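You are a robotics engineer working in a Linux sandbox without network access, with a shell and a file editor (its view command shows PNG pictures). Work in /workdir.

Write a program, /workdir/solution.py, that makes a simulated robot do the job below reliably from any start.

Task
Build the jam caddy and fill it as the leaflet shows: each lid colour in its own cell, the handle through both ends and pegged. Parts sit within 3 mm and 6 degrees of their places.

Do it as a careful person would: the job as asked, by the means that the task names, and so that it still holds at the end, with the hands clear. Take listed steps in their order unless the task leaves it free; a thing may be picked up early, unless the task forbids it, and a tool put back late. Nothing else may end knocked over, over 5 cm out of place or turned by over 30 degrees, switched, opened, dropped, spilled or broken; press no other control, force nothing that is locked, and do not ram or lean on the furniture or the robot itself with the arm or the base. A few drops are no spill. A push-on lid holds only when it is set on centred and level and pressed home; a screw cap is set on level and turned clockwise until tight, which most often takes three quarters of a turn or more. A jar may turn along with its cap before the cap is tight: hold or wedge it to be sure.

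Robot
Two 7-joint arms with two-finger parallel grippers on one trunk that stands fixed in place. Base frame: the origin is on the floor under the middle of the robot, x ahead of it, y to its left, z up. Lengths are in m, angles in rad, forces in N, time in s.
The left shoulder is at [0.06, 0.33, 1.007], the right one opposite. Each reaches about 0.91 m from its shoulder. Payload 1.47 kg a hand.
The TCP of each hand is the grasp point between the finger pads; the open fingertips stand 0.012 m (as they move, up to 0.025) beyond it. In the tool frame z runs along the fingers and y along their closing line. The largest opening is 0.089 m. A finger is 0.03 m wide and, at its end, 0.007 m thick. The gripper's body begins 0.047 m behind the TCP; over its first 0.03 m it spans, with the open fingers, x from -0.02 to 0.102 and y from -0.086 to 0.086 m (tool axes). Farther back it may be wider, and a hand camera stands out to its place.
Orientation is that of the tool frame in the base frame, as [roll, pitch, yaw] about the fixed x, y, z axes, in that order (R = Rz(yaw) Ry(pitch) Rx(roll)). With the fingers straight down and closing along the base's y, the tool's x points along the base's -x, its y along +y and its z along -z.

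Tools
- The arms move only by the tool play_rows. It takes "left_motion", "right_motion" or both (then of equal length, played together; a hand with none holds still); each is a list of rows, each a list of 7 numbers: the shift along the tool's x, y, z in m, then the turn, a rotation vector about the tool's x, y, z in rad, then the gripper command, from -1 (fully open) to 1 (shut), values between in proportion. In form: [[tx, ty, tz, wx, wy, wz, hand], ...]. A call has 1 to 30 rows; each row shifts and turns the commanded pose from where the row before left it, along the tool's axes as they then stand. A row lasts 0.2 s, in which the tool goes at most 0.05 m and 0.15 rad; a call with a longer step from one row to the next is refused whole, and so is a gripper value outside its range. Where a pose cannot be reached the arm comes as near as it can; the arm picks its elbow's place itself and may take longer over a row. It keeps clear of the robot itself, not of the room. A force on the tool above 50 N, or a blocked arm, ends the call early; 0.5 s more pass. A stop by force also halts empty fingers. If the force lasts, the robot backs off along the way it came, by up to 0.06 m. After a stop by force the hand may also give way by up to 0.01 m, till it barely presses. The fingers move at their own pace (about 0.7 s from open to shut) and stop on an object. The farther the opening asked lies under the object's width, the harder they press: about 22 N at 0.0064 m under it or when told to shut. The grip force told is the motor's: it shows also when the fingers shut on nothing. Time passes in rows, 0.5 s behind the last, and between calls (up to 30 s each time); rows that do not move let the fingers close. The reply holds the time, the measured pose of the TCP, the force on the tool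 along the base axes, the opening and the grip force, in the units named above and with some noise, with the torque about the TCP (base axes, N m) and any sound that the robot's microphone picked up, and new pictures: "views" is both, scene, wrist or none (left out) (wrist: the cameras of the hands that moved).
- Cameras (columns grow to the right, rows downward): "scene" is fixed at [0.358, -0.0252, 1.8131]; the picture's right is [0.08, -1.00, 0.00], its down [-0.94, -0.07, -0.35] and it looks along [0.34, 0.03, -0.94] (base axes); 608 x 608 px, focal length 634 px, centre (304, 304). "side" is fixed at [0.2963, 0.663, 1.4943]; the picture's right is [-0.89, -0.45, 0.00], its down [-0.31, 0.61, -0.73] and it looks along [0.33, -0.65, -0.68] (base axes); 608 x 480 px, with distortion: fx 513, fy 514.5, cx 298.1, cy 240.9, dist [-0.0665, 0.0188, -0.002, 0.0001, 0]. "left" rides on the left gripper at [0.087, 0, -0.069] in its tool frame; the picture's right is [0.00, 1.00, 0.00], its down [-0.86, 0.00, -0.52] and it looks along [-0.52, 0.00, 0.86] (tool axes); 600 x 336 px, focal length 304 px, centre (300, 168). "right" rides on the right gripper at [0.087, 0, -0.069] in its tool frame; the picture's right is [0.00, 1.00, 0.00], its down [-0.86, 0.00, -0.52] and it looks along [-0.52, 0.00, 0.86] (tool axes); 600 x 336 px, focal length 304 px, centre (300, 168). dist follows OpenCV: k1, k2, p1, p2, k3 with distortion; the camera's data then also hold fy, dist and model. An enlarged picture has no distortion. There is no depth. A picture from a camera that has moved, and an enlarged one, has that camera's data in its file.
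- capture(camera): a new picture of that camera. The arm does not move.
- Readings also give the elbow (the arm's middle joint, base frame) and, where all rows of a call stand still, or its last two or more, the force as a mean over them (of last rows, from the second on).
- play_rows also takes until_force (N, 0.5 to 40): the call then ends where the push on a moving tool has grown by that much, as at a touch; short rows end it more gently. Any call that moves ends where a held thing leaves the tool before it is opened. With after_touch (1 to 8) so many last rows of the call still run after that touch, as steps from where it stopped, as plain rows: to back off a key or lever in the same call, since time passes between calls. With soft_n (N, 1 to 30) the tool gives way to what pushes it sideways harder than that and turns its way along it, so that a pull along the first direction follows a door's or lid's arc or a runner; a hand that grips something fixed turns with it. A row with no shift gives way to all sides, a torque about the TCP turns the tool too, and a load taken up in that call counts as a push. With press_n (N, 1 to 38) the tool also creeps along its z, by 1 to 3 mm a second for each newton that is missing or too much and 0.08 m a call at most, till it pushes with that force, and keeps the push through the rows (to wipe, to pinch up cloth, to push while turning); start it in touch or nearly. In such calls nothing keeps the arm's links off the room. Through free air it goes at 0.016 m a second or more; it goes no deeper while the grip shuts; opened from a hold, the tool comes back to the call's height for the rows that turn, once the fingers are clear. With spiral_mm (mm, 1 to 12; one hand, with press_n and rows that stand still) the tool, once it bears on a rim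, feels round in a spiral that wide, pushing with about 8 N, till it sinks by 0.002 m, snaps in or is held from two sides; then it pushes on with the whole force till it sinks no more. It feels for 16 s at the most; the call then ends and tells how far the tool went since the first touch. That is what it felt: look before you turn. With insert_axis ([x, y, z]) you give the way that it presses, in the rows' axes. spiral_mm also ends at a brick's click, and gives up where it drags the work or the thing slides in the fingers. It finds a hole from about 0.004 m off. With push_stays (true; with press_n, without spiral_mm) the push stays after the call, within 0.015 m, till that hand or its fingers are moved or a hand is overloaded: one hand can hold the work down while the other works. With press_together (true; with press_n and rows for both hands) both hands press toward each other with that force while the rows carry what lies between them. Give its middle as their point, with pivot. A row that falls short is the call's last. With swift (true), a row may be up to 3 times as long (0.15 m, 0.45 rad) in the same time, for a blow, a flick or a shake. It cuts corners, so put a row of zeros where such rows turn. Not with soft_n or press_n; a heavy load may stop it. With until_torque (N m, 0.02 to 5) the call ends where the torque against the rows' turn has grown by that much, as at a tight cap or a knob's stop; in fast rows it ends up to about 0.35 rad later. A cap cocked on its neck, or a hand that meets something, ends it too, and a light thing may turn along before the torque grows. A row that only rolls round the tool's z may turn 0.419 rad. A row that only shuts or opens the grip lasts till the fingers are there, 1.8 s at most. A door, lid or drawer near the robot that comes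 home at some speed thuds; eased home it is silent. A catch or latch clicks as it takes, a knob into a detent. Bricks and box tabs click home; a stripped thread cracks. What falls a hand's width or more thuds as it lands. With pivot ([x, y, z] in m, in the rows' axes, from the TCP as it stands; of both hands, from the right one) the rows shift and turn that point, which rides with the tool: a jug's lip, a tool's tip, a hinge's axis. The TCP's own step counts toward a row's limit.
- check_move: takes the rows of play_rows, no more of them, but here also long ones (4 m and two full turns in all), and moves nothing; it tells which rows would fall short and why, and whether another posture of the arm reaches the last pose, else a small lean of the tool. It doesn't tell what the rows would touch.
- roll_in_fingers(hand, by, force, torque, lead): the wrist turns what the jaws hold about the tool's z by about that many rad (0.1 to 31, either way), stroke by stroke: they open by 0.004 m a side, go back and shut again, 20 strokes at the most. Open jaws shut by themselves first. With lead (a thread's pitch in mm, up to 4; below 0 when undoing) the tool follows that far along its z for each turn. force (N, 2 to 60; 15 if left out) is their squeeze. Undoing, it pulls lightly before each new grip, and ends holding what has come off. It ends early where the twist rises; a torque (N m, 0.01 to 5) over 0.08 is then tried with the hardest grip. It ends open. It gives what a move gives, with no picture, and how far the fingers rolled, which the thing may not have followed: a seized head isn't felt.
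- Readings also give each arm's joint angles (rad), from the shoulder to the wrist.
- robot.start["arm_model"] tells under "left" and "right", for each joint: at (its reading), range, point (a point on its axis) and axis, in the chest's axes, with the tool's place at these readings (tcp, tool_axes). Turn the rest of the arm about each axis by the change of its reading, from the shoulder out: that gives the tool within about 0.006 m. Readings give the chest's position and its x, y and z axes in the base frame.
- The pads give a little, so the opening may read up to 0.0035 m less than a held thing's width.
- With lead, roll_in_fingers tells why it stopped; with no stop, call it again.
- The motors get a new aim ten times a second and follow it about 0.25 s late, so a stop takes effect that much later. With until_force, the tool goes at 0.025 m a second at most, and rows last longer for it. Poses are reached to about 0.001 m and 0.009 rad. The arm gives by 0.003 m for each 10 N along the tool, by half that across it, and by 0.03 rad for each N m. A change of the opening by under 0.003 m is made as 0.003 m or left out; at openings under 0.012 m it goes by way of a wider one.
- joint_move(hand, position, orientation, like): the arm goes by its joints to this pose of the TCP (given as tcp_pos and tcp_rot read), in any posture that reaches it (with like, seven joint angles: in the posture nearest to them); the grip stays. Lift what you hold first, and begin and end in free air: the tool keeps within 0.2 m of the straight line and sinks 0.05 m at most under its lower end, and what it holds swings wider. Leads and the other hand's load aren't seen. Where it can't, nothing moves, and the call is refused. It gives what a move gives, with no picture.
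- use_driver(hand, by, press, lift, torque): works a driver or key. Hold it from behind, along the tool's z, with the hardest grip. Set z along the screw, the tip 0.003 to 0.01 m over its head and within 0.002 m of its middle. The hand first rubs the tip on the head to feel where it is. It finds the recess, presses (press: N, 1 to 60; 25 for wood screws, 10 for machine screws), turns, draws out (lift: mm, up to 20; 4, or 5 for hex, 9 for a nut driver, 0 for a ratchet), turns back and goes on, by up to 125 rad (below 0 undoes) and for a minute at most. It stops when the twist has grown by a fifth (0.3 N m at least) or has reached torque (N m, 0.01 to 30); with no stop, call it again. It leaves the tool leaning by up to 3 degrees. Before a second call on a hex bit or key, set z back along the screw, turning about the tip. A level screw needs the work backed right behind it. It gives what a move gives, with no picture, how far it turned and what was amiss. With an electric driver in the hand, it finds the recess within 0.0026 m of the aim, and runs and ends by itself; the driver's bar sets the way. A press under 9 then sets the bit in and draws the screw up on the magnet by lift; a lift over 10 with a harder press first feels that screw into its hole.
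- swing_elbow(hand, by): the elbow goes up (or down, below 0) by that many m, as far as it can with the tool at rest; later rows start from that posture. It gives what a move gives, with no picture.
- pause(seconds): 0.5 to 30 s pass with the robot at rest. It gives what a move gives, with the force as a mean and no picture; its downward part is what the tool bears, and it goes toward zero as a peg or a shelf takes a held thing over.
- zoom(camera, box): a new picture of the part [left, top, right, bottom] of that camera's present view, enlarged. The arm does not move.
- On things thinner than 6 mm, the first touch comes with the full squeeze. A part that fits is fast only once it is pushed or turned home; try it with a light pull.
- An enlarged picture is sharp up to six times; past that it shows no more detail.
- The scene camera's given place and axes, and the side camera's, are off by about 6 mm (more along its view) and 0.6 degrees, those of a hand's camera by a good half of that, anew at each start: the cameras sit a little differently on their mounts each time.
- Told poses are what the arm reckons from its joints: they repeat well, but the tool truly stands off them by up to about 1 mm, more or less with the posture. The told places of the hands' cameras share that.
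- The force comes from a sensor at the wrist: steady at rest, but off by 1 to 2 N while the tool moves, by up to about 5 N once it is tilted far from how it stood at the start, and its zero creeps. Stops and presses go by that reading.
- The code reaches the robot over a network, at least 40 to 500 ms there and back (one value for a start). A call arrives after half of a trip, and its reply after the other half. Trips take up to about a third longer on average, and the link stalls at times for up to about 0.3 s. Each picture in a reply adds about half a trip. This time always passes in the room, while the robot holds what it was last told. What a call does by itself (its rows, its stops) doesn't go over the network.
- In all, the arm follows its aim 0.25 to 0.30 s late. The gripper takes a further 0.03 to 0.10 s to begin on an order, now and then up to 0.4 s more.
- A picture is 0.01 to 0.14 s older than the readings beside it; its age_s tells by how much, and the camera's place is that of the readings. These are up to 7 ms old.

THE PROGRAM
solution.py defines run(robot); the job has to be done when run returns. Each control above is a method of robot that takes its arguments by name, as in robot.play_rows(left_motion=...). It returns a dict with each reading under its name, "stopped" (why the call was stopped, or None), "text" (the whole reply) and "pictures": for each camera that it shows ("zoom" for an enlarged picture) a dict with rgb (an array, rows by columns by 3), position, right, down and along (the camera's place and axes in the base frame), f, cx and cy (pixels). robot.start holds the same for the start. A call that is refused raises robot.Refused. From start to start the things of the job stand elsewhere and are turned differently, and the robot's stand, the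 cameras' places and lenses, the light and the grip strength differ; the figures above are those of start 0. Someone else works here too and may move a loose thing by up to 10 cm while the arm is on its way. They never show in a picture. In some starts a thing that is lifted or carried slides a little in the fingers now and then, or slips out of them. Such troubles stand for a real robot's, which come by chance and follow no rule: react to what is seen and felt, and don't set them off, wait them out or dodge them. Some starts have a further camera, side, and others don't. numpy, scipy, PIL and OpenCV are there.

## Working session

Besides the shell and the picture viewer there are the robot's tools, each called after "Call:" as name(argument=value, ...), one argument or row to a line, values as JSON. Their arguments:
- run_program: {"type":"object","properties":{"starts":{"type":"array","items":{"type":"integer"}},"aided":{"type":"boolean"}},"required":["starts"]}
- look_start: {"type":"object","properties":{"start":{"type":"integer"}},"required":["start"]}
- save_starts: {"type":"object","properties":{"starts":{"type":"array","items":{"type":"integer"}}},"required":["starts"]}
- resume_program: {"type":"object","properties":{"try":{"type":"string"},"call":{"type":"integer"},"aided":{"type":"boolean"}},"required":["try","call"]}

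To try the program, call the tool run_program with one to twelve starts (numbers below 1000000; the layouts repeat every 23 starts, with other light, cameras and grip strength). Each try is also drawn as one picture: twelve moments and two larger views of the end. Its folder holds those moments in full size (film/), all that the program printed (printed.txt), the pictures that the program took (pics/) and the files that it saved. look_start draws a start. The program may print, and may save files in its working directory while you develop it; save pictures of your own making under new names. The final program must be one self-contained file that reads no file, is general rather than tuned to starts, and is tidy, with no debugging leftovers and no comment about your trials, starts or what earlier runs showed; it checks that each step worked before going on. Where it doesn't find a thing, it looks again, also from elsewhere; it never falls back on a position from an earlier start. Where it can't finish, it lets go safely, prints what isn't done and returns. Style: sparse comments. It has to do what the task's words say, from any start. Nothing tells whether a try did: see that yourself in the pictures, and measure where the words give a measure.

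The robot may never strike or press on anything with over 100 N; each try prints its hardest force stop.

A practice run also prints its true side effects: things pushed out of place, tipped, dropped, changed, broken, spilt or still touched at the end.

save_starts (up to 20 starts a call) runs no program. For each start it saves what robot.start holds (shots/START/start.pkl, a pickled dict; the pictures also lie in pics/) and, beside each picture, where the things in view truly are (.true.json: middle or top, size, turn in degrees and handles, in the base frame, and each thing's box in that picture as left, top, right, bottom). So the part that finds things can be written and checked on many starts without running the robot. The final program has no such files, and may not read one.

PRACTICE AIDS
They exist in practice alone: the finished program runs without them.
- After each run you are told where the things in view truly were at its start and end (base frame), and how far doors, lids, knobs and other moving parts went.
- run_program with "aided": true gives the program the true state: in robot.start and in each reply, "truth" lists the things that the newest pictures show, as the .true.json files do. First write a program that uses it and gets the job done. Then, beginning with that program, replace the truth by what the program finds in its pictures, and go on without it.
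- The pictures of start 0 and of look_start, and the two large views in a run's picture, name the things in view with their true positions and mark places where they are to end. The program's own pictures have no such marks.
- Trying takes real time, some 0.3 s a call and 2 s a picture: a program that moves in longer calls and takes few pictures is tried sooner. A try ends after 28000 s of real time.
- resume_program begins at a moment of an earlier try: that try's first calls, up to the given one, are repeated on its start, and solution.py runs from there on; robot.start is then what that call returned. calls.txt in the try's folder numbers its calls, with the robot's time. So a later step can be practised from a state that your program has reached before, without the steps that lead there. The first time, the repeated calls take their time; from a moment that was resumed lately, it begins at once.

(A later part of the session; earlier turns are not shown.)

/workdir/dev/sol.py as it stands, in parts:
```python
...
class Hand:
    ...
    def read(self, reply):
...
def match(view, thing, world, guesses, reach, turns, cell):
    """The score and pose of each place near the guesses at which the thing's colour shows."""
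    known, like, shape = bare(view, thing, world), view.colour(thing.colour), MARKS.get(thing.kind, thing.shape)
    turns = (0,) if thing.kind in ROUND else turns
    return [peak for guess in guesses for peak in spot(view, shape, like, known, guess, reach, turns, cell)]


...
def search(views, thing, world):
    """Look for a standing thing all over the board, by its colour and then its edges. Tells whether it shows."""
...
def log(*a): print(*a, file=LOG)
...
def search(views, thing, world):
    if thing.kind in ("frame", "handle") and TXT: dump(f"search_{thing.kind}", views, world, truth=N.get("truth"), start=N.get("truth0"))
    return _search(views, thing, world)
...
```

```bash
cd /workdir; sed -n 470,560p runs/023_start28/log.txt | cut -c1-190
```

```text
 settle short divider 0.85 0.70 d[ 0.09  0.98 -3.04  2.95 -0.22  0.05]
 fit39 frame 0.83/1357.0 d[ 0.    0.01 -0.   -0.   -0.    0.  ] long divider 0.92/243.5 d[ 0.02  0.05 -0.01 -0.   -0.08  0.02] short divider 0.87/328.5 d[ 0.04  0.01 -0.    0.02 -0.07  0.  ]
  #374 play_ l (578.6,-13.5,817.1 h-178.64 t159.5) w5.9 F[0.1 0.7 0.4] sp169 j7 0.9 ey203 5  
  #375 play_ l (578.5,-15.5,817.2 h-178.70 t159.5) w5.9 F[0.3 0.7 0.2] sp168 j7 0.9 ey202 5  
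  #376 play_ l (578.6,-13.3,816.8 h-178.64 t159.5) w5.9 F[0.3 0.5 0. ] sp169 j7 0.9 ey203 5  
   lined [ 1.19 -0.3  -0.81  0.25 -0.25  0.27]
ease left [call 376, 1632s]
  #377 play_ l (578.3,-13.9,817.8 h-178.64 t159.5) w5.9 F[0.26 0.45 0.08] sp169 j7 0.9 ey203   
  #378 play_ l (578.4,-13.8,812.9 h-178.70 t159.5) w5.9 F[ 0.47  0.61 -0.03] sp169 j7 0.9 ey201 3  
  #379 play_ l (578.6,-13.9,810.8 h-178.70 t159.5) w5.9 F[0.36 0.49 0.1 ] sp169 j7 0.9 ey201 3  
   eased True
ease left [call 379, 1642s]
  #380 play_ l (578.6,-13.9,810.8 h-178.70 t159.5) w5.9 F[0.37 0.46 0.12] sp169 j7 0.9 ey201   
  #381 play_ l (578.5,-14.3,794.4 h-178.70 t159.5) w5.9 F[0.6  0.52 0.06] sp169 j7 0.9 ey195 3  
  #382 play_ l (578.6,-14.4,792.4 h-178.70 t159.5) w5.9 F[0.45 0.54 0.08] sp169 j7 0.9 ey194 3  
   eased True
  #383 play_ l (577.9,-14.7,782.4 h-178.70 t159.5) w5.9 F[0.3 0.5 0.1] sp169 j7 1.0 ey191 6 stopped in row 2 (left hand): the force on the tool changed by as much as w 
  #384 play_ l (577.8,-14.0,820.0 h-178.70 t159.5) w5.9 F[0.1 0.6 0.1] sp169 j7 0.9 ey203   
TROUBLE the short divider does not go in
clear_hands  [call 384, 1662s]
  #385 play_ l (578.7,-14.8,926.0 h-178.64 t159.5) w5.9 F[0.2 0.5 0.1] sp152 j7 0.8 ey231 10  
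  #386 play_ l (627.2,190.8,926.7 h-178.72 t159.4) w5.9 F[ 0.4  0.7 -0.1] sp203 j7 0.4 ey292   
  #387 play_ r (524.9,-226.6,974.7 h63.58 t158.1) w88.8 F[-0.25 -0.25  0.34] sp269 j7 1.9 ey-332   
  #388 play_ r (524.9,-226.6,974.7 h63.58 t158.1) w88.8 F[-0.28 -0.27  0.39] sp269 j7 1.9 ey-332 10  
  #389 play_ r (409.1,-154.3,912.9 h-103.69 t178.4) w88.8 F[-0.5 -0.3  0.4] sp293 j7 -0.9 ey-328   
  #390 play_ r (400.6,-149.0,908.6 h-90.22 t179.8) w88.8 F[-0.7 -0.5  0.4] sp305 j7 -1.1 ey-332   
  #391 joint r (400.0,-149.9,850.5 h-89.87 t179.9) w88.8 F[-0.5  0.1  0.8] sp327 j7 -1.1 ey-317   
  #392 play_ r (400.1,-149.9,850.6 h-89.99 t180.0) w88.8 F[-0.51 -0.28  0.34] sp327 j7 -1.1 ey-317   
check_frame  [call 392, 1701s]
 settle frame 0.88 0.50 d[-0.97  1.55 -0.27 -0.   -0.   -0.04]
draw_frame_near  [call 393, 1703s]
set_in short divider [call 393, 1703s]
  #394 play_ r (513.6,-219.2,966.8 h83.60 t160.3) w88.8 F[-0.9 -0.3  0.2] sp252 j7 1.6 ey-331   
  #395 play_ r (525.7,-226.6,973.6 h63.69 t158.3) w88.8 F[-0.5 -0.3  0.3] sp269 j7 1.9 ey-332   
seat left short divider [call 395, 1721s]
  #396 play_ l (577.8,-13.5,924.7 h-178.72 t159.4) w5.9 F[ 0.4  0.7 -0.1] sp154 j7 0.9 ey234   
 fit40 frame 0.81/1746.5 d[ 0.34 -1.86 -0.01 -0.   -0.   -0.15] nudge 0.30 2.31 1.06
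 fit41 frame 0.81/1751.5 d[-0.09  0.07  0.02 -0.   -0.    0.02] long divider 0.89/229.0 d[ 0.03  0.02  0.05 -0.   -0.05 -0.03] short divider 0.81/341.5 d[-0.01 -0.07  0.12 -0.01  0.17  0.04]
  #400 play_ l (577.9,-13.6,836.1 h-179.15 t159.7) w5.9 F[ 0.1  0.3 -0.5] sp168 j7 0.9 ey212   
  #401 play_ l (578.1,-13.1,817.5 h-179.27 t159.7) w5.9 F[0.3 0.7 0.2] sp169 j7 0.9 ey206 5  
line_up left short divider [call 401, 1752s]
 settle frame 0.63 0.75 d[-0.37  1.73  0.05 -0.   -0.    0.09]
 fit42 frame 0.84/1384.0 d[ 0.84 -1.61  0.25 -0.   -0.   -0.03] nudge 0.39 1.82 0.91
 fit43 frame 0.84/1382.5 d[ 0.06  0.06 -0.   -0.   -0.    0.02] long divider 0.92/293.5 d[-0.   -0.   -0.03  0.   -0.07  0.  ] short divider 0.86/344.0 d[ 0.03 -0.03 -0.01 -0.    0.02  0.02]
  #405 play_ l (579.0,-14.2,817.6 h-179.24 t159.3) w5.9 F[0.5 0.6 0. ] sp168 j7 0.9 ey204 5  
  #406 play_ l (579.1,-13.7,817.4 h-179.18 t159.4) w5.9 F[0.4 0.3 0.1] sp170 j7 0.9 ey206 5  
   lined [-0.19 -0.37  0.43  0.06  0.33 -0.03]
ease left [call 406, 1774s]
  #407 play_ l (579.1,-13.9,817.5 h-179.18 t159.4) w5.9 F[0.47 0.64 0.02] sp170 j7 0.9 ey206   
  #408 play_ l (578.9,-13.9,811.4 h-179.18 t159.4) w5.9 F[0.47 0.65 0.14] sp170 j7 0.9 ey204 3  
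  #409 play_ l (579.0,-13.9,809.5 h-179.18 t159.4) w5.9 F[0.33 0.7  0.06] sp170 j7 0.9 ey204 3  
   eased True
ease left [call 409, 1786s]
  #410 play_ l (579.0,-13.9,809.5 h-179.18 t159.4) w5.9 F[0.34 0.72 0.11] sp170 j7 0.9 ey204   
  #411 play_ l (579.0,-14.4,796.1 h-179.18 t159.4) w5.9 F[0.4 0.5 0.1] sp170 j7 0.9 ey199 3 stopped in row 7 (left hand): the force on the tool changed by as much as w 
  #412 play_ l (579.2,-12.8,798.1 h-179.18 t159.4) w5.9 F[ 0.3  0.6 -0.2] sp171 j7 0.9 ey200   
  #413 play_ l (579.4,-13.8,795.9 h-179.18 t159.4) w5.9 F[-0.14  0.89  1.11] sp170 j7 0.9 ey199 3 stopped in row 4 (left hand): the force on the tool changed by as much as w 
  #414 play_ l (579.3,-15.3,798.4 h-179.18 t159.4) w5.9 F[ 0.4  0.5 -0.1] sp169 j7 0.9 ey199   
  #415 play_ l (579.4,-14.9,796.1 h-179.18 t159.4) w5.9 F[-1.23  1.64  2.83] sp169 j7 0.9 ey199 3 stopped in row 4 (left hand): the force on the tool changed by as much as w 
  #416 play_ l (579.7,-13.5,798.0 h-179.18 t159.4) w5.9 F[ 0.2  0.6 -0.3] sp170 j7 0.9 ey200   
  #417 play_ l (579.5,-13.7,795.9 h-179.18 t159.4) w5.9 F[-1.34  1.68  2.38] sp170 j7 0.9 ey199 3 stopped in row 4 (left hand): the force on the tool changed by as much as w 
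  #418 play_ l (579.7,-14.0,797.9 h-179.18 t159.4) w5.9 F[0.4 0.8 0. ] sp170 j7 0.9 ey200   
  #419 play_ l (579.7,-15.0,796.0 h-179.18 t159.4) w5.9 F[0.1 0.5 0.1] sp169 j7 0.9 ey199 3 stopped in row 3 (left hand): the force on the tool changed by as much as w 
  #420 play_ l (580.0,-12.0,798.4 h-179.18 t159.4) w5.9 F[ 0.  -0.1  0. ] sp171 j7 0.9 ey201   
  #421 play_ l (579.9,-11.8,796.8 h-179.18 t159.4) w5.9 F[0.2 0.6 0.5] sp171 j7 0.9 ey200 3 stopped in row 3 (left hand): the force on the tool changed by as much as w 
  #422 play_ l (580.0,-16.0,798.9 h-179.18 t159.4) w5.9 F[-0.8  1.   0.2] sp168 j7 0.9 ey199   
  #423 play_ l (580.2,-15.3,796.5 h-179.18 t159.4) w5.9 F[0.1 1.  0.1] sp169 j7 0.9 ey198 3 stopped in row 3 (left hand): the force on the tool changed by as much as w 
  #424 play_ l (580.2,-14.1,798.5 h-179.18 t159.4) w5.9 F[0.4 0.7 0. ] sp169 j7 0.9 ey200   
  #425 play_ l (580.1,-14.4,795.7 h-179.18 t159.4) w5.9 F[-1.73  2.03  3.32] sp169 j7 0.9 ey199 3 stopped in row 4 (left hand): the force on the tool changed by as much as w 
  #426 play_ l (580.3,-13.1,798.3 h-179.18 t159.4) w5.9 F[0.4 0.6 0. ] sp170 j7 0.9 ey200   
  #427 play_ l (580.3,-13.5,796.2 h-179.18 t159.4) w5.9 F[-1.35  1.78  2.9 ] sp170 j7 0.9 ey199 3 stopped in row 4 (left hand): the force on the tool changed by as much as w 
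  #428 play_ l (580.2,-11.9,798.1 h-179.18 t159.4) w5.9 F[ 0.1  0.4 -0.3] sp171 j7 0.9 ey201   
  #429 play_ l (580.4,-12.3,796.7 h-179.18 t159.4) w5.9 F[-1.99  2.15  3.57] sp170 j7 0.9 ey200 3 stopped in row 4 (left hand): the force on the tool changed by as much as w 
  #430 play_ l (580.6,-16.3,798.8 h-179.18 t159.4) w5.9 F[-0.1  0.4  0.1] sp168 j7 0.9 ey199   
  #431 play_ l (580.9,-15.7,796.3 h-179.18 t159.4) w5.9 F[0.4 0.6 0. ] sp168 j7 0.9 ey198 3 stopped in row 3 (left hand): the force on the tool changed by as much as w 
  #432 play_ l (581.1,-12.5,798.2 h-179.18 t159.4) w5.9 F[ 0.2  0.5 -0.2] sp170 j7 0.9 ey200   
  #433 play_ l (580.9,-13.9,796.1 h-179.18 t159.3) w5.9 F[-0.6   0.9   1.76] sp169 j7 0.9 ey199 3 stopped in row 4 (left hand): the force on the tool changed by as much as w 
  #434 play_ l (581.1,-15.5,798.1 h-179.18 t159.4) w5.9 F[ 0.7  0.6 -0.5] sp168 j7 0.9 ey199   
  #435 play_ l (580.6,-15.1,794.5 h-179.18 t159.4) w5.9 F[ 0.43  0.48 -0.11] sp168 j7 0.9 ey198 3  
  #436 play_ l (580.6,-15.1,792.6 h-179.18 t159.4) w5.9 F[ 0.48  0.64 -0.03] sp168 j7 0.9 ey197 3  
  #437 play_ l (580.6,-15.1,790.5 h-179.18 t159.4) w5.9 F[ 0.57  0.54 -0.04] sp168 j7 0.9 ey197 3  
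   eased True
  #438 play_ l (580.9,-15.4,782.2 h-179.18 t159.4) w5.9 F[ 0.4  0.6 -0.1] sp168 j7 1.0 ey194 6 stopped in row 2 (left hand): the force on the tool changed by as much as w 
  #439 play_ l (581.1,-14.9,819.5 h-179.18 t159.4) w5.9 F[ 0.   0.5 -0.2] sp168 j7 0.9 ey206   
line_up left short divider [call 439, 1961s]
 settle frame 0.63 0.75 d[ 1.01  1.25 -0.25 -0.   -0.   -0.39]
 fit44 frame 0.84/1401.0 d[ 0.99 -1.63  0.16 -0.   -0.    0.02] nudge 0.34 1.81 0.90
 fit45 frame 0.84/1400.5 d[ 0.01  0.04 -0.01 -0.   -0.    0.01] long divider 0.91/286.0 d[-0.03 -0.11 -0.02 -0.   -0.02  0.01] short divider 0.84/344.0 d[ 0.08 -0.02 -0.01 -0.05 -0.06 -0.03]
  #443 play_ l (582.8,-16.7,816.7 h-179.79 t159.0) w5.9 F[ 0.3  0.6 -0.2] sp166 j7 0.9 ey203 5  
  #444 play_ l (580.6,-13.6,815.9 h-179.27 t159.0) w5.9 F[0.4 0.5 0. ] sp169 j7 0.9 ey204 5  
  #445 play_ l (580.6,-15.8,816.6 h-179.23 t159.0) w5.9 F[0.4 0.8 0. ] sp168 j7 0.9 ey203 5  
```

```bash
cd /workdir; grep -n -E "^(set_in|TROUBLE|DROP|PLAN|GAVEUP|hand_over|   => |   found|set_down)" runs/023_start28/log.txt | cut -c1-140 | head -60; ls runs/023_start28 | head -20; sed -n 440,470p runs/023_start28/log.txt | cut -c1-170
```

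```text
1:PLAN 28 {'drop': {'2': 6, '10': 10, '11': 8}, 'skip': []}
68:set_in slat [call 52, 279s]
114:   =>  slat (59.6,0.2,8.3 h0.12 t0.3) misfit 0.7
115:set_in slat [call 89, 443s]
169:   =>  slat (-59.0,-0.7,8.0 h0.19 t1.1) misfit 2.0
170:set_in long divider [call 132, 615s]
184:DROP long divider (686.0,208.1,883.2 h1.22 t0.6)
185:TROUBLE the long divider has slipped from the fingers
201:set_in long divider [call 154, 685s]
212:   found  long divider (684.4,247.2,746.1 h-11.12 t84.9)
226:hand_over left long divider [call 179, 786s]
276:   =>  long divider (0.9,-0.0,8.0 h-0.01 t1.4) misfit 1.1
277:set_in short divider [call 226, 999s]
336:TROUBLE the short divider does not go in
340:TROUBLE the short divider has slipped from the fingers
356:set_in short divider [call 283, 1231s]
367:   found  short divider (667.7,197.7,731.0 h91.24 t0.1)
418:   =>  short divider (-1.0,-28.4,0.1 h90.21 t1.2) misfit 1.5
419:set_in short divider [call 335, 1472s]
488:TROUBLE the short divider does not go in
501:set_in short divider [call 393, 1703s]
574:TROUBLE the short divider does not go in
587:set_in short divider [call 462, 2070s]
634:TROUBLE the short divider does not go in
647:set_in short divider [call 504, 2273s]
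692:TROUBLE the short divider does not go in
705:set_in short divider [call 545, 2506s]
776:TROUBLE the short divider does not go in
789:set_in short divider [call 612, 2982s]
843:TROUBLE the short divider does not go in
861:GAVEUP short divider the short divider does not go in
872:set_down left [call 662, 3281s]
875:TROUBLE the left hand does not get where it is sent
889:set_in purple jar [call 675, 3349s]
903:hand_over right purple jar [call 686, 3421s]
920:hand_over left purple jar [call 704, 3570s]
934:hand_over right purple jar [call 719, 3639s]
948:hand_over left purple jar [call 734, 3740s]
962:set_down right [call 749, 3838s]
970:TROUBLE the purple jar is not the right way up
983:set_in purple jar [call 764, 3926s]
994:   found  purple jar (656.7,-199.6,754.0 h31.31 t89.2)
1009:hand_over right purple jar [call 790, 4080s]
1058:   =>  purple jar (-31.2,-55.9,8.1 h-0.00 t1.2) misfit 1.2
1059:set_in orange jar [call 832, 4291s]
1099:   =>  orange jar (-31.4,-0.0,8.6 h-0.00 t0.7) misfit 1.1
1100:set_in red jar [call 863, 4412s]
1140:   =>  red jar (-31.9,56.2,8.2 h-0.00 t0.7) misfit 1.3
1141:set_in yellow jar [call 894, 4527s]
1181:   =>  yellow jar (31.5,-54.6,9.7 h-0.01 t1.8) misfit 2.7
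1182:set_in blue jar [call 925, 4645s]
1219:   =>  blue jar (30.2,-0.2,8.0 h-0.00 t0.3) misfit 0.6
1220:set_in green jar [call 954, 4754s]
1235:DROP green jar (602.6,-182.3,884.9 h-175.57 t0.1)
1236:TROUBLE the green jar has slipped from the fingers
1252:set_in green jar [call 978, 4823s]
1262:   found  green jar (561.6,-231.9,753.9 h21.49 t89.6)
1278:hand_over right green jar [call 1004, 4925s]
1326:   =>  green jar (30.8,55.5,8.0 h-0.00 t0.8) misfit 0.9
1327:set_in handle [call 1047, 5070s]
calls.txt
carve054.pkl
carve090.pkl
carve189.pkl
carve257.pkl
carve282.pkl
carve292.pkl
end.pkl
film
film.png
fit001.pkl
fit002.pkl
fit003.pkl
fit004.pkl
fit005.pkl
fit006.pkl
fit007.pkl
fit008.pkl
fit009.pkl
fit010.pkl
seat left short divider [call 351, 1526s]
  #352 play_ l (580.7,-14.4,925.6 h-178.89 t164.0) w5.9 F[0.4 0.5 0.1] sp135 j7 0.8 ey230   
 fit34 frame 0.76/1699.5 d[ 0.35  0.11 -0.18 -0.   -0.   -0.24] nudge 0.26 2.45 0.53
 settle short divider 0.82 0.88 d[0.11 0.42 2.79 0.65 0.01 0.07]
 fit35 frame 0.77/1715.5 d[-0.05 -0.02  0.    0.   -0.    0.01] long divider 0.84/265.0 d[ 0.04  0.01  0.04 -0.   -0.07 -0.01] short divider 0.84/315.5 d[ 0.02  0.25  0.1
  #356 play_ l (579.5,-13.8,835.8 h-179.21 t163.2) w5.9 F[0.4 0.8 0.1] sp155 j7 0.8 ey211   
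  #357 play_ l (579.3,-14.3,816.8 h-179.32 t163.3) w5.9 F[0.3 0.4 0.3] sp156 j7 0.8 ey206 5  
line_up left short divider [call 357, 1559s]
 settle frame 0.63 0.73 d[-0.75  1.78 -0.15 -0.    0.    0.12]
 fit36 frame 0.82/1307.5 d[ 0.81 -1.48  0.17 -0.   -0.   -0.07] nudge 0.33 1.85 0.92
 settle short divider 0.85 0.73 d[ 0.09  1.12 -1.1   0.59  0.1  -0.07]
 fit37 frame 0.83/1310.5 d[ 0.01  0.06 -0.01 -0.   -0.    0.01] long divider 0.93/245.0 d[ 0.05  0.   -0.03  0.   -0.11  0.01] short divider 0.86/322.0 d[ 0.07 -0.03 -0.0
  #361 play_ l (580.7,-14.3,817.0 h-179.23 t162.5) w5.9 F[0.3 0.7 0.4] sp158 j7 0.8 ey205 5  
  #362 play_ l (580.1,-13.6,816.8 h-179.23 t162.6) w5.9 F[0.3 0.6 0.2] sp158 j7 0.8 ey206 5  
   lined [ 0.73 -0.    0.06  0.08 -0.22 -0.18]
ease left [call 362, 1578s]
  #363 play_ l (580.0,-13.6,816.7 h-179.23 t162.6) w5.9 F[0.4  0.44 0.28] sp159 j7 0.8 ey206   
  #364 play_ l (579.5,-13.9,810.7 h-179.19 t162.6) w5.9 F[0.5  0.49 0.03] sp159 j7 0.9 ey204 3  
  #365 play_ l (579.4,-13.9,808.8 h-179.23 t162.6) w5.9 F[0.45 0.55 0.25] sp159 j7 0.9 ey203 3  
   eased True
ease left [call 365, 1588s]
  #366 play_ l (579.4,-14.0,808.7 h-179.23 t162.6) w5.9 F[0.4  0.58 0.24] sp159 j7 0.9 ey203   
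  #367 play_ l (579.7,-14.4,793.8 h-179.23 t162.6) w5.9 F[0.47 0.56 0.22] sp159 j7 0.9 ey199 3  
  #368 play_ l (579.8,-14.3,791.6 h-179.23 t162.6) w5.9 F[0.3  0.51 0.09] sp159 j7 0.9 ey198 3  
   eased True
  #369 play_ l (579.9,-13.9,782.8 h-179.11 t162.3) w5.9 F[0.3 0.9 0.2] sp160 j7 0.9 ey195 6 stopped in row 2 (left hand): the force on the tool changed by as much as w 
  #370 play_ l (579.8,-14.9,819.6 h-179.11 t162.3) w5.9 F[0.2 0.7 0. ] sp159 j7 0.9 ey206   
line_up left short divider [call 370, 1613s]
 settle frame 0.63 0.75 d[-0.81  1.44 -0.25 -0.    0.   -0.03]
 fit38 frame 0.83/1339.0 d[ 0.76 -1.44  0.12 -0.   -0.    0.01] nudge 0.28 1.81 0.88
 settle short divider 0.85 0.70 d[ 0.09  0.98 -3.04  2.95 -0.22  0.05]
```

```bash
cd /workdir; cat dev/show.py; cat dev/tools.py | head -80
```

```text
from tools import *
import glob
run=sys.argv[1]; ims=[]; z=float(sys.argv[2])
for n in sys.argv[3:]:
    f=f'/workdir/runs/{run}/'+(f'fit{int(n):03d}.pkl' if n.isdigit() else f'sight{int(n[1:]):03d}.pkl')
    V,U,W,free,re=restore(f)
    if re: print(n,[(t.name,round(a,2),b) for t,(a,b) in fit(V,U,W,free,re).items()])
    for v in V:
        im=cv2.resize(v.rgb,None,fx=z,fy=z,interpolation=cv2.INTER_CUBIC)
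        for t in U:
            k,X,uv,nn,sc,w=v.edges(t,W)
            if len(k)==0: continue
            off,c=v.nearest_edge(uv,nn,np.maximum(.7*sc,1.5))
            for a,o,cc,s in zip((uv+.5)*z-.5,off,c,sc):
                cv2.circle(im,(int(a[0]*16),int(a[1]*16)),10,(0,255,0) if abs(o/s)<max(.4,.6/s) and cc>.05 else (255,0,255),-1,cv2.LINE_AA,4)
        cv2.putText(im,n+v.camera[0],(3,15),0,.55,(255,255,0),2); ims.append(im)
mosaic(ims,2 if z>1.2 else 3 if z>.8 else 4)
import sys,pickle; sys.path.insert(0,'/workdir/dev')
from sol import *
np.set_printoptions(precision=2,suppress=True,linewidth=170)
def hands_of(st):
    out={}
    for h in ('left','right'):
        T=shift(*np.array(st[h+'_tcp_pos'])*1000); T[:3,:3]=Rotation.from_euler('xyz',st[h+'_tcp_rot']).as_matrix()
        out[h]=(T,st[h+'_width']*1000)
    return out
def load(f,mounts):
    p=pickle.load(open(f,'rb')); return View(p['cam'],p,mounts[p['cam']],hands_of(p['state']))
def overlay(v,used,world,hand=False):
    im=v.rgb.copy()
    if hand:
        for s,T in v.hand_shapes():
            for o in v.outlines(s,T): cv2.polylines(im,[o.astype(np.int32)],True,(0,255,255),1)
    for t in used:
        k,X,uv,n,sc,w=v.edges(t,world)
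        if len(k)==0: continue
        off,c=v.nearest_edge(uv,n,np.maximum(.7*sc,1.5))
        for a,o,cc,s in zip(uv,off,c,sc):
            cv2.circle(im,(int(a[0]*16),int(a[1]*16)),10,(0,255,0) if abs(o/s)<max(.4,.6/s) and cc>.05 else (255,0,255),-1,cv2.LINE_AA,4)
    return im
def mosaic(ims,cols,out='/tmp/v.png'):
    h=max(i.shape[0] for i in ims); w=max(i.shape[1] for i in ims)
    ims=[cv2.copyMakeBorder(i,0,h-i.shape[0],0,w-i.shape[1],0) for i in ims]
    while len(ims)%cols: ims.append(ims[0]*0)
    cv2.imwrite(out,np.vstack([np.hstack(ims[i:i+cols]) for i in range(0,len(ims),cols)])[...,::-1])
def restore(f):
    d=pickle.load(open(f,'rb')); mounts={}; views=[]
    for s in d['views']:
        m=mounts.setdefault(s['camera'],Mount()); m.pose=s['mount']; T=s['told']
        p=dict(rgb=cv2.imdecode(s['rgb'],1),position=T[:3,3]/1000,right=T[:3,0],down=T[:3,1],along=T[:3,2],f=s['f'],cx=s['centre'][0]+.5,cy=s['centre'][1]+.5)
        v=View(s['camera'],p,m,s['hands'],s['cream']); v.nudge=s['nudge']; views.append(v)
    W=[Thing(k,p,c,HOLDERS[h[0]] if h else None,par) for k,p,c,par,h in d['world']]
    for t in W:
        if isinstance(t.parent,int): t.parent=W[t.parent]
    used=[W[i] for i in d.get('used',[])]
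    free={(W[k] if a=='thing' else views[k] if a=='view' else mounts[k]):s for (a,k),s in d.get('free',[])}
    return views,used,W,free,d.get('reaches')
class FakeRobot:
    def __init__(s,n): s.start=pickle.load(open(f'/workdir/shots/{n}/start.pkl','rb'))
def job_from(f,start=0):
    V,U,W,free,re=restore(f); job=Job(FakeRobot(start)); job.world=W
    job.frame=[t for t in W if t.kind=='frame'][0]; job.board=W[0]
    for h,(T,o) in V[0].hands.items(): H=job.rig.hands[h]; H.pose=H.aim=T; H.opening=o
    return job,V,U,W
```

```bash
cd /workdir/dev; python show.py 023_start28 1.3 39 2>&1 | tail -3; grep -E "divider|slat" ../runs/023_start28/printed.txt | head -20; ls ../runs/023_start28 | grep -v -E "pkl"
```

```text
 fit1 frame 0.83/1357.0 d[ 0.    0.01 -0.   -0.   -0.    0.  ] long divider 0.92/243.5 d[ 0.02  0.05 -0.01 -0.   -0.08  0.02] short divider 0.87/328.5 d[ 0.04  0.01 -0.    0.02 -0.07  0.  ] nudge 0.30 1.97 1.31
39 [('frame', np.float64(0.83), np.float64(1357.0)), ('long divider', np.float64(0.92), np.float64(243.5)), ('short divider', np.float64(0.87), np.float64(328.5))]
Trying again: the long divider has slipped from the fingers.
Trying again: the short divider does not go in.
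Trying again: the short divider has slipped from the fingers.
Trying again: the short divider does not go in.
Trying again: the short divider does not go in.
Trying again: the short divider does not go in.
Trying again: the short divider does not go in.
Trying again: the short divider does not go in.
calls.txt
film
film.png
log.txt
pics
printed.txt
solution.py
texts.txt
```

View /tmp/v.png

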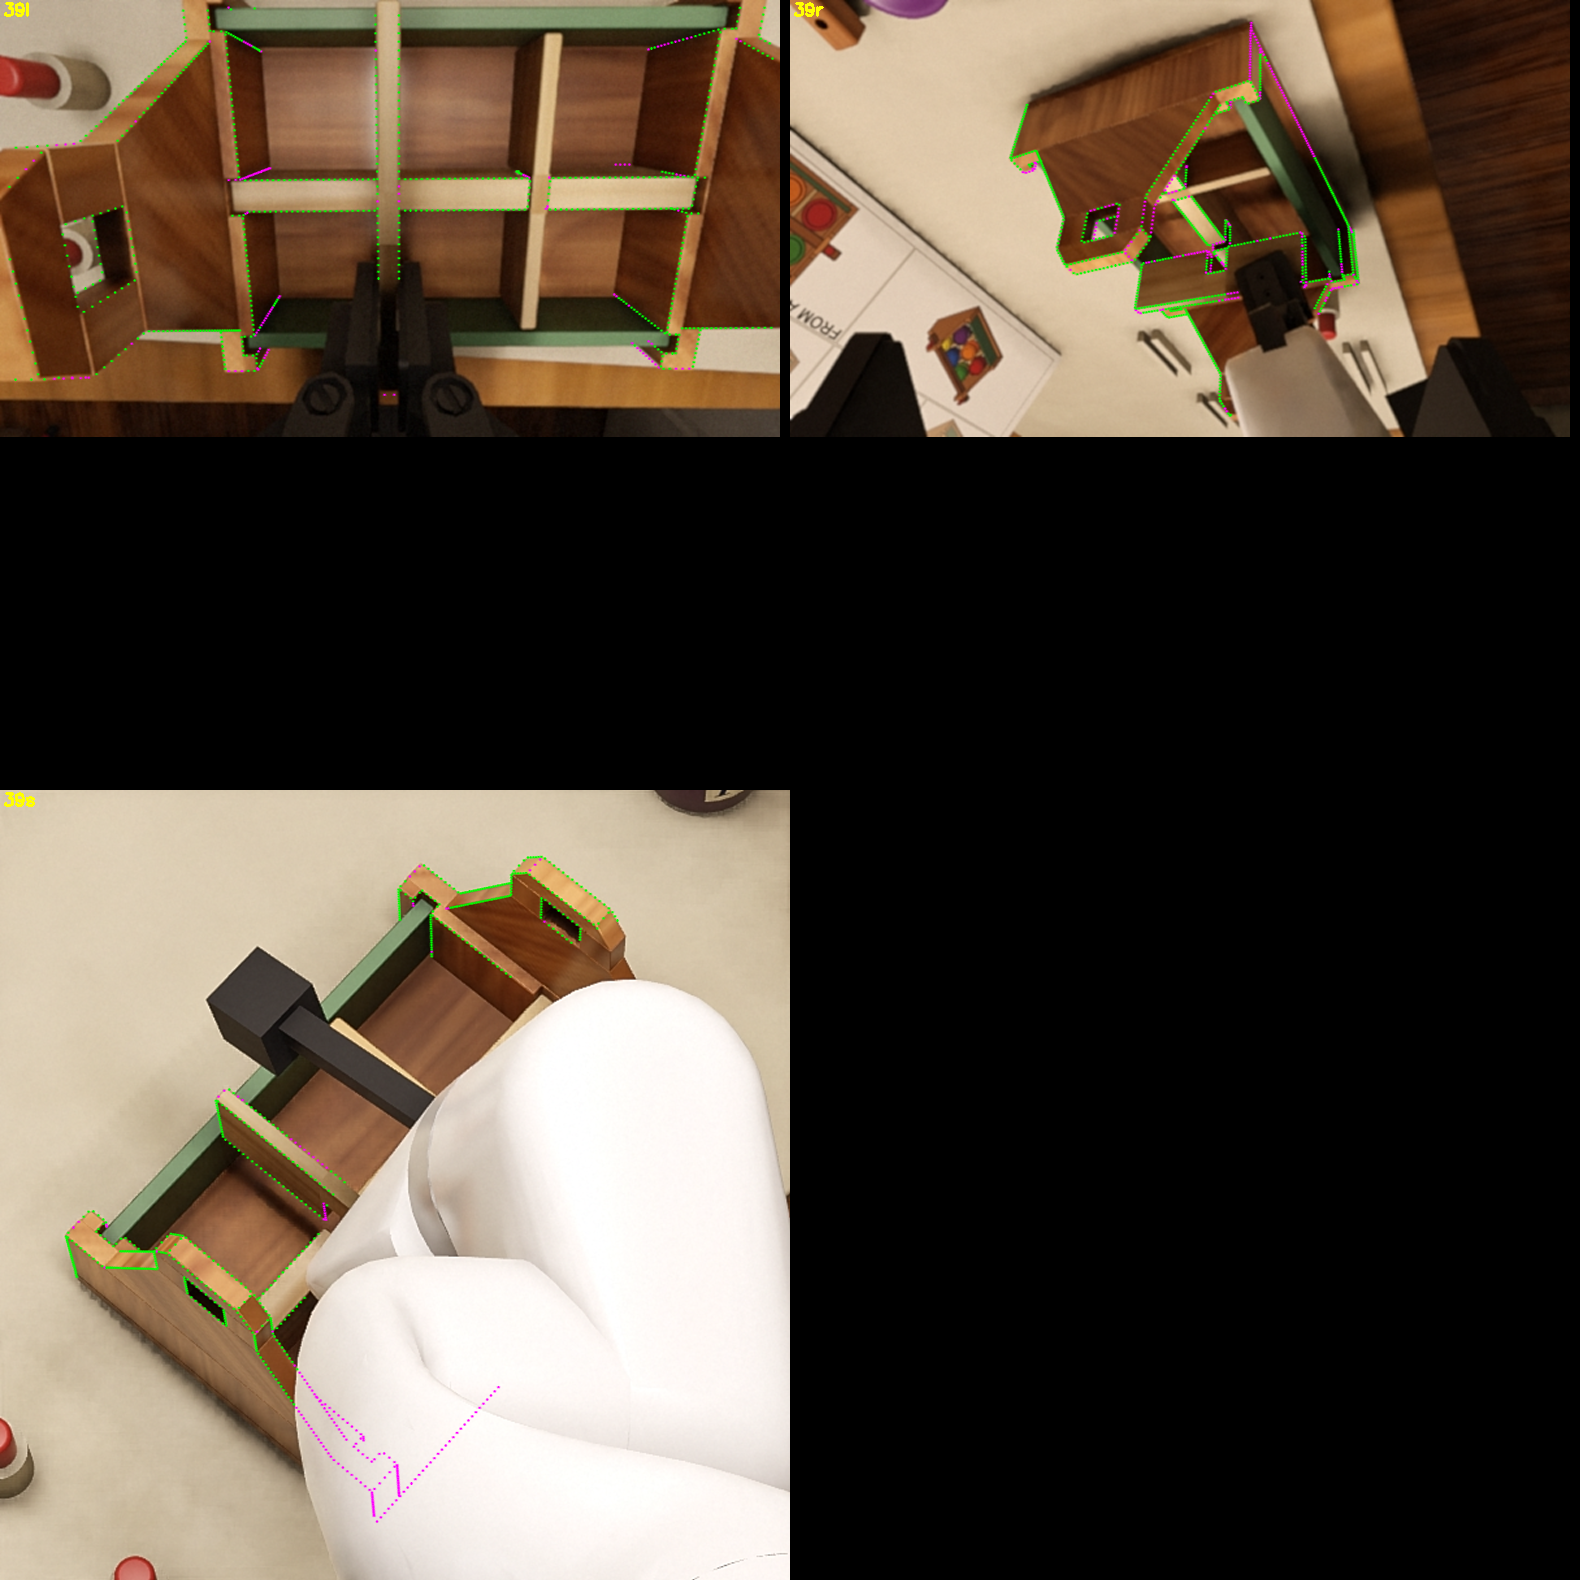

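```bash
cd /workdir; cat > dev/t71.py <<'E'
import re,glob,sys,numpy as np
for d in sorted(glob.glob('/workdir/runs/02[23]_start*')):
    L=open(d+'/log.txt').read().split('\n'); nud=[]; stops=[]; kind=None; lined=None
    for i,l in enumerate(L):
        m=re.match(r'seat (\w+) (.*?) \[',l)
        if m: kind=m[2]
        m=re.search(r'nudge ([\d.]+) ([\d.]+) ([\d.]+)$',l)
        if m: nud.append([float(x) for x in m.groups()])
        if 'lined' in l:
            for j in range(i,0,-1):
                m=re.search(r'play_ . \(([-\d.]+),([-\d.]+),([-\d.]+)',L[j])
                if m: lined=float(m[3])-float(l.split('[')[1].split(']')[0].split()[2]); break
        m=re.search(r'play_ . \(([-\d.]+),([-\d.]+),([-\d.]+).* 6 (stop)?',l)
        if m and 'eased True' in L[i-1] and kind!='peg':
            e={'slat':42,'long divider':42,'short divider':38}.get(kind,44)
            stops.append(f"{kind[:2] if 'jar' not in kind else 'j'}{float(m[3])-(lined-e):+.1f}{'' if m[4] else '*'}")
    print(d[-11:],np.median(nud,0).round(1),' '.join(stops[:14]))
E
python dev/t71.py; grep register runs/023_start28/log.txt | cut -c1-150
```

```text
022_start72 [0.3 0.8 0.6] sl+0.6* sl+0.9 lo-0.2* sh+2.0 sh+1.0 j+1.2 j+0.8 j+0.2* j+0.5* j-0.5 j+0.6*
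022_start82 [0.3 0.2 0.4] sl+0.8* sl+0.4
022_start83 [0.2 1.2 0.5] sl+1.2 sl-0.2* lo-0.2* sh+1.8 sh+1.7 j+1.9 j+0.1 j+0.3* j+2.8 j+2.0 j+0.5 j+0.1
022_start84 [0.2 0.9 0.5] sl+1.2 sl+1.0 lo+1.0 sh+2.2 sh+1.3 j+0.4* j+0.1* j-0.4* j+0.7* j-0.3* j-0.3*
022_start85 [0.4 1.7 0.8] sl+0.8 sl+0.6 lo-0.6 sh+2.4
022_start86 [0.4 0.8 1. ] sl+0.7* sl+0.7 lo-0.3* sh+2.4 sh+1.3 j+1.2 j+0.7* j-0.1* j+2.4 j+0.2 j-0.2*
022_start92 [0.4 1.2 0.7] sl+0.7* sl+0.5 lo-0.0* sh+1.7 sh+1.9 j+0.9 j+0.3* j+0.0* j+1.2 j+0.8 j-0.2*
022_start93 [0.3 2.  0.5] sl+0.9 sl+0.4 lo-0.2* sh+1.8 sh+1.2 j+1.2 j+0.4 j-0.4* j+0.3 j+0.8* j+0.2*
022_start94 [0.2 0.7 0.6] sl+0.9* sl+0.9 lo+0.6 sh+1.6 sh+1.1 j+0.8 j+1.2 j-0.1* j+2.1 j+0.6* j-0.8
022_start95 [0.3 0.9 0.6] sl+1.4 sl-0.1 lo+0.2 sh+1.6 sh+1.9 j+1.5 j+0.0 j+0.2* j+0.6 j+0.2* j+0.6*
022_start96 [0.3 1.2 0.5] sl+0.8* sl+7.6 sl+0.4 lo-0.6* sh+1.4 sh+1.4 j+1.3 j+0.7* j+0.1* j+2.1 j-0.0 j-0.0*
022_start97 [0.3 0.7 0.5] sl+1.5 sl+0.8 lo+0.5 sh+1.4 sh+1.4 j-0.1* j+0.8* j+0.6* j+2.5 j+0.0* j+0.4* j+0.4*
023_start23 [0.4 1.7 0.4] sl+1.4 sl+1.4 lo+0.3* sh+1.8 sh+0.6 j+0.5* j-0.2* j-0.3* j+0.5* j-0.2* j-0.1*
023_start24 [0.2 1.5 0.6] sl+0.6 lo-0.5* sh+1.6 sh+0.7 j+0.9 j-0.1* j+0.2 j+0.4 j-0.1* j+0.1*
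023_start25 [0.2 1.2 0.5] sl+1.2 sl+0.7 lo+0.2 sh+1.1 sh+1.2 j+1.2 j+0.7 j-0.6 j+0.7 j-0.4* j-0.5*
023_start26 [0.2 1.3 0.6] sl+0.8 sl+0.5 lo-0.7* sh+0.6 sh+1.1 j+1.1 j+1.0 j-0.1* j+1.3 j-0.4* j+0.3*
023_start27 [0.2 2.7 0.7] sl+0.5 sl+1.1 lo+1.1 sh+0.4 sh+1.3 j+0.7 j+1.6 j-0.3* j+2.2 j+0.3 j-0.2*
023_start28 [0.3 2.2 0.8] sl+1.3 sl+0.9 lo+0.6 sh+2.8 sh+2.7 sh+2.5 sh+4.1 sh+2.8 sh+3.2 sh+3.8 sh+3.6 sh+2.8 sh+3.3 sh+4.2
023_start29 [0.3 0.9 0.4] sl+0.8 sl+0.7 lo+0.9 sh+2.1 sh+1.3 j+0.1* j-0.1 j-0.2* j+0.5* j-0.0* j-0.1*
023_start30 [0.4 0.7 0.3] sl+1.0* sl+0.4 lo+0.1* sh+2.3 sh+1.2 j+1.5 j+1.0* j-0.4* j+0.9 j+0.3* j+0.2*
023_start31 [0.2 0.9 0.7] sl+0.9 sl+0.5* lo+0.8* sh+1.3 sh+2.1 j+2.0 j+0.3 j-0.5* j+2.7 j+2.4 j+0.2* j+0.5*
023_start32 [0.3 0.9 0.4] sl+0.8* sl-0.5* j+0.4* j+0.2* j+0.1 j+1.0 j+0.6* j-0.3*
023_start33 [0.4 0.8 0.7] sl+0.9* sl-0.0 lo-0.7* sh+1.9 sh+2.1 j+1.0 j+0.5 j+0.1* j+1.9 j+0.6 j-0.1*
023_start34 [0.2 1.1 0.5] sl+0.6* sl+0.4 lo-0.1 sh+1.5 sh+0.9 j+0.7 j+0.3* j-0.4 j+1.0* j-0.1* j+0.3*
 register True 0.91/748 mount [ 0.18  0.6  -5.4   0.2  -0.08  0.02] frame (723.3,-44.6,731.0 h-2.88 t0.0)
 register True 0.91/686 mount [-0.01 -1.94 -1.7   0.26 -0.12  0.02] frame (723.5,-39.5,731.0 h-3.03 t0.0)
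 register True 0.89/2990 mount [ 0.64 -0.73 -4.61 -0.16 -0.06  0.08] frame (618.3,-42.4,731.2 h0.12 t0.0)
 register True 0.86/2951 mount [ 0.22  0.04 -2.28  0.3  -0.28 -0.21] frame (617.3,-40.1,731.2 h0.27 t0.0)
```

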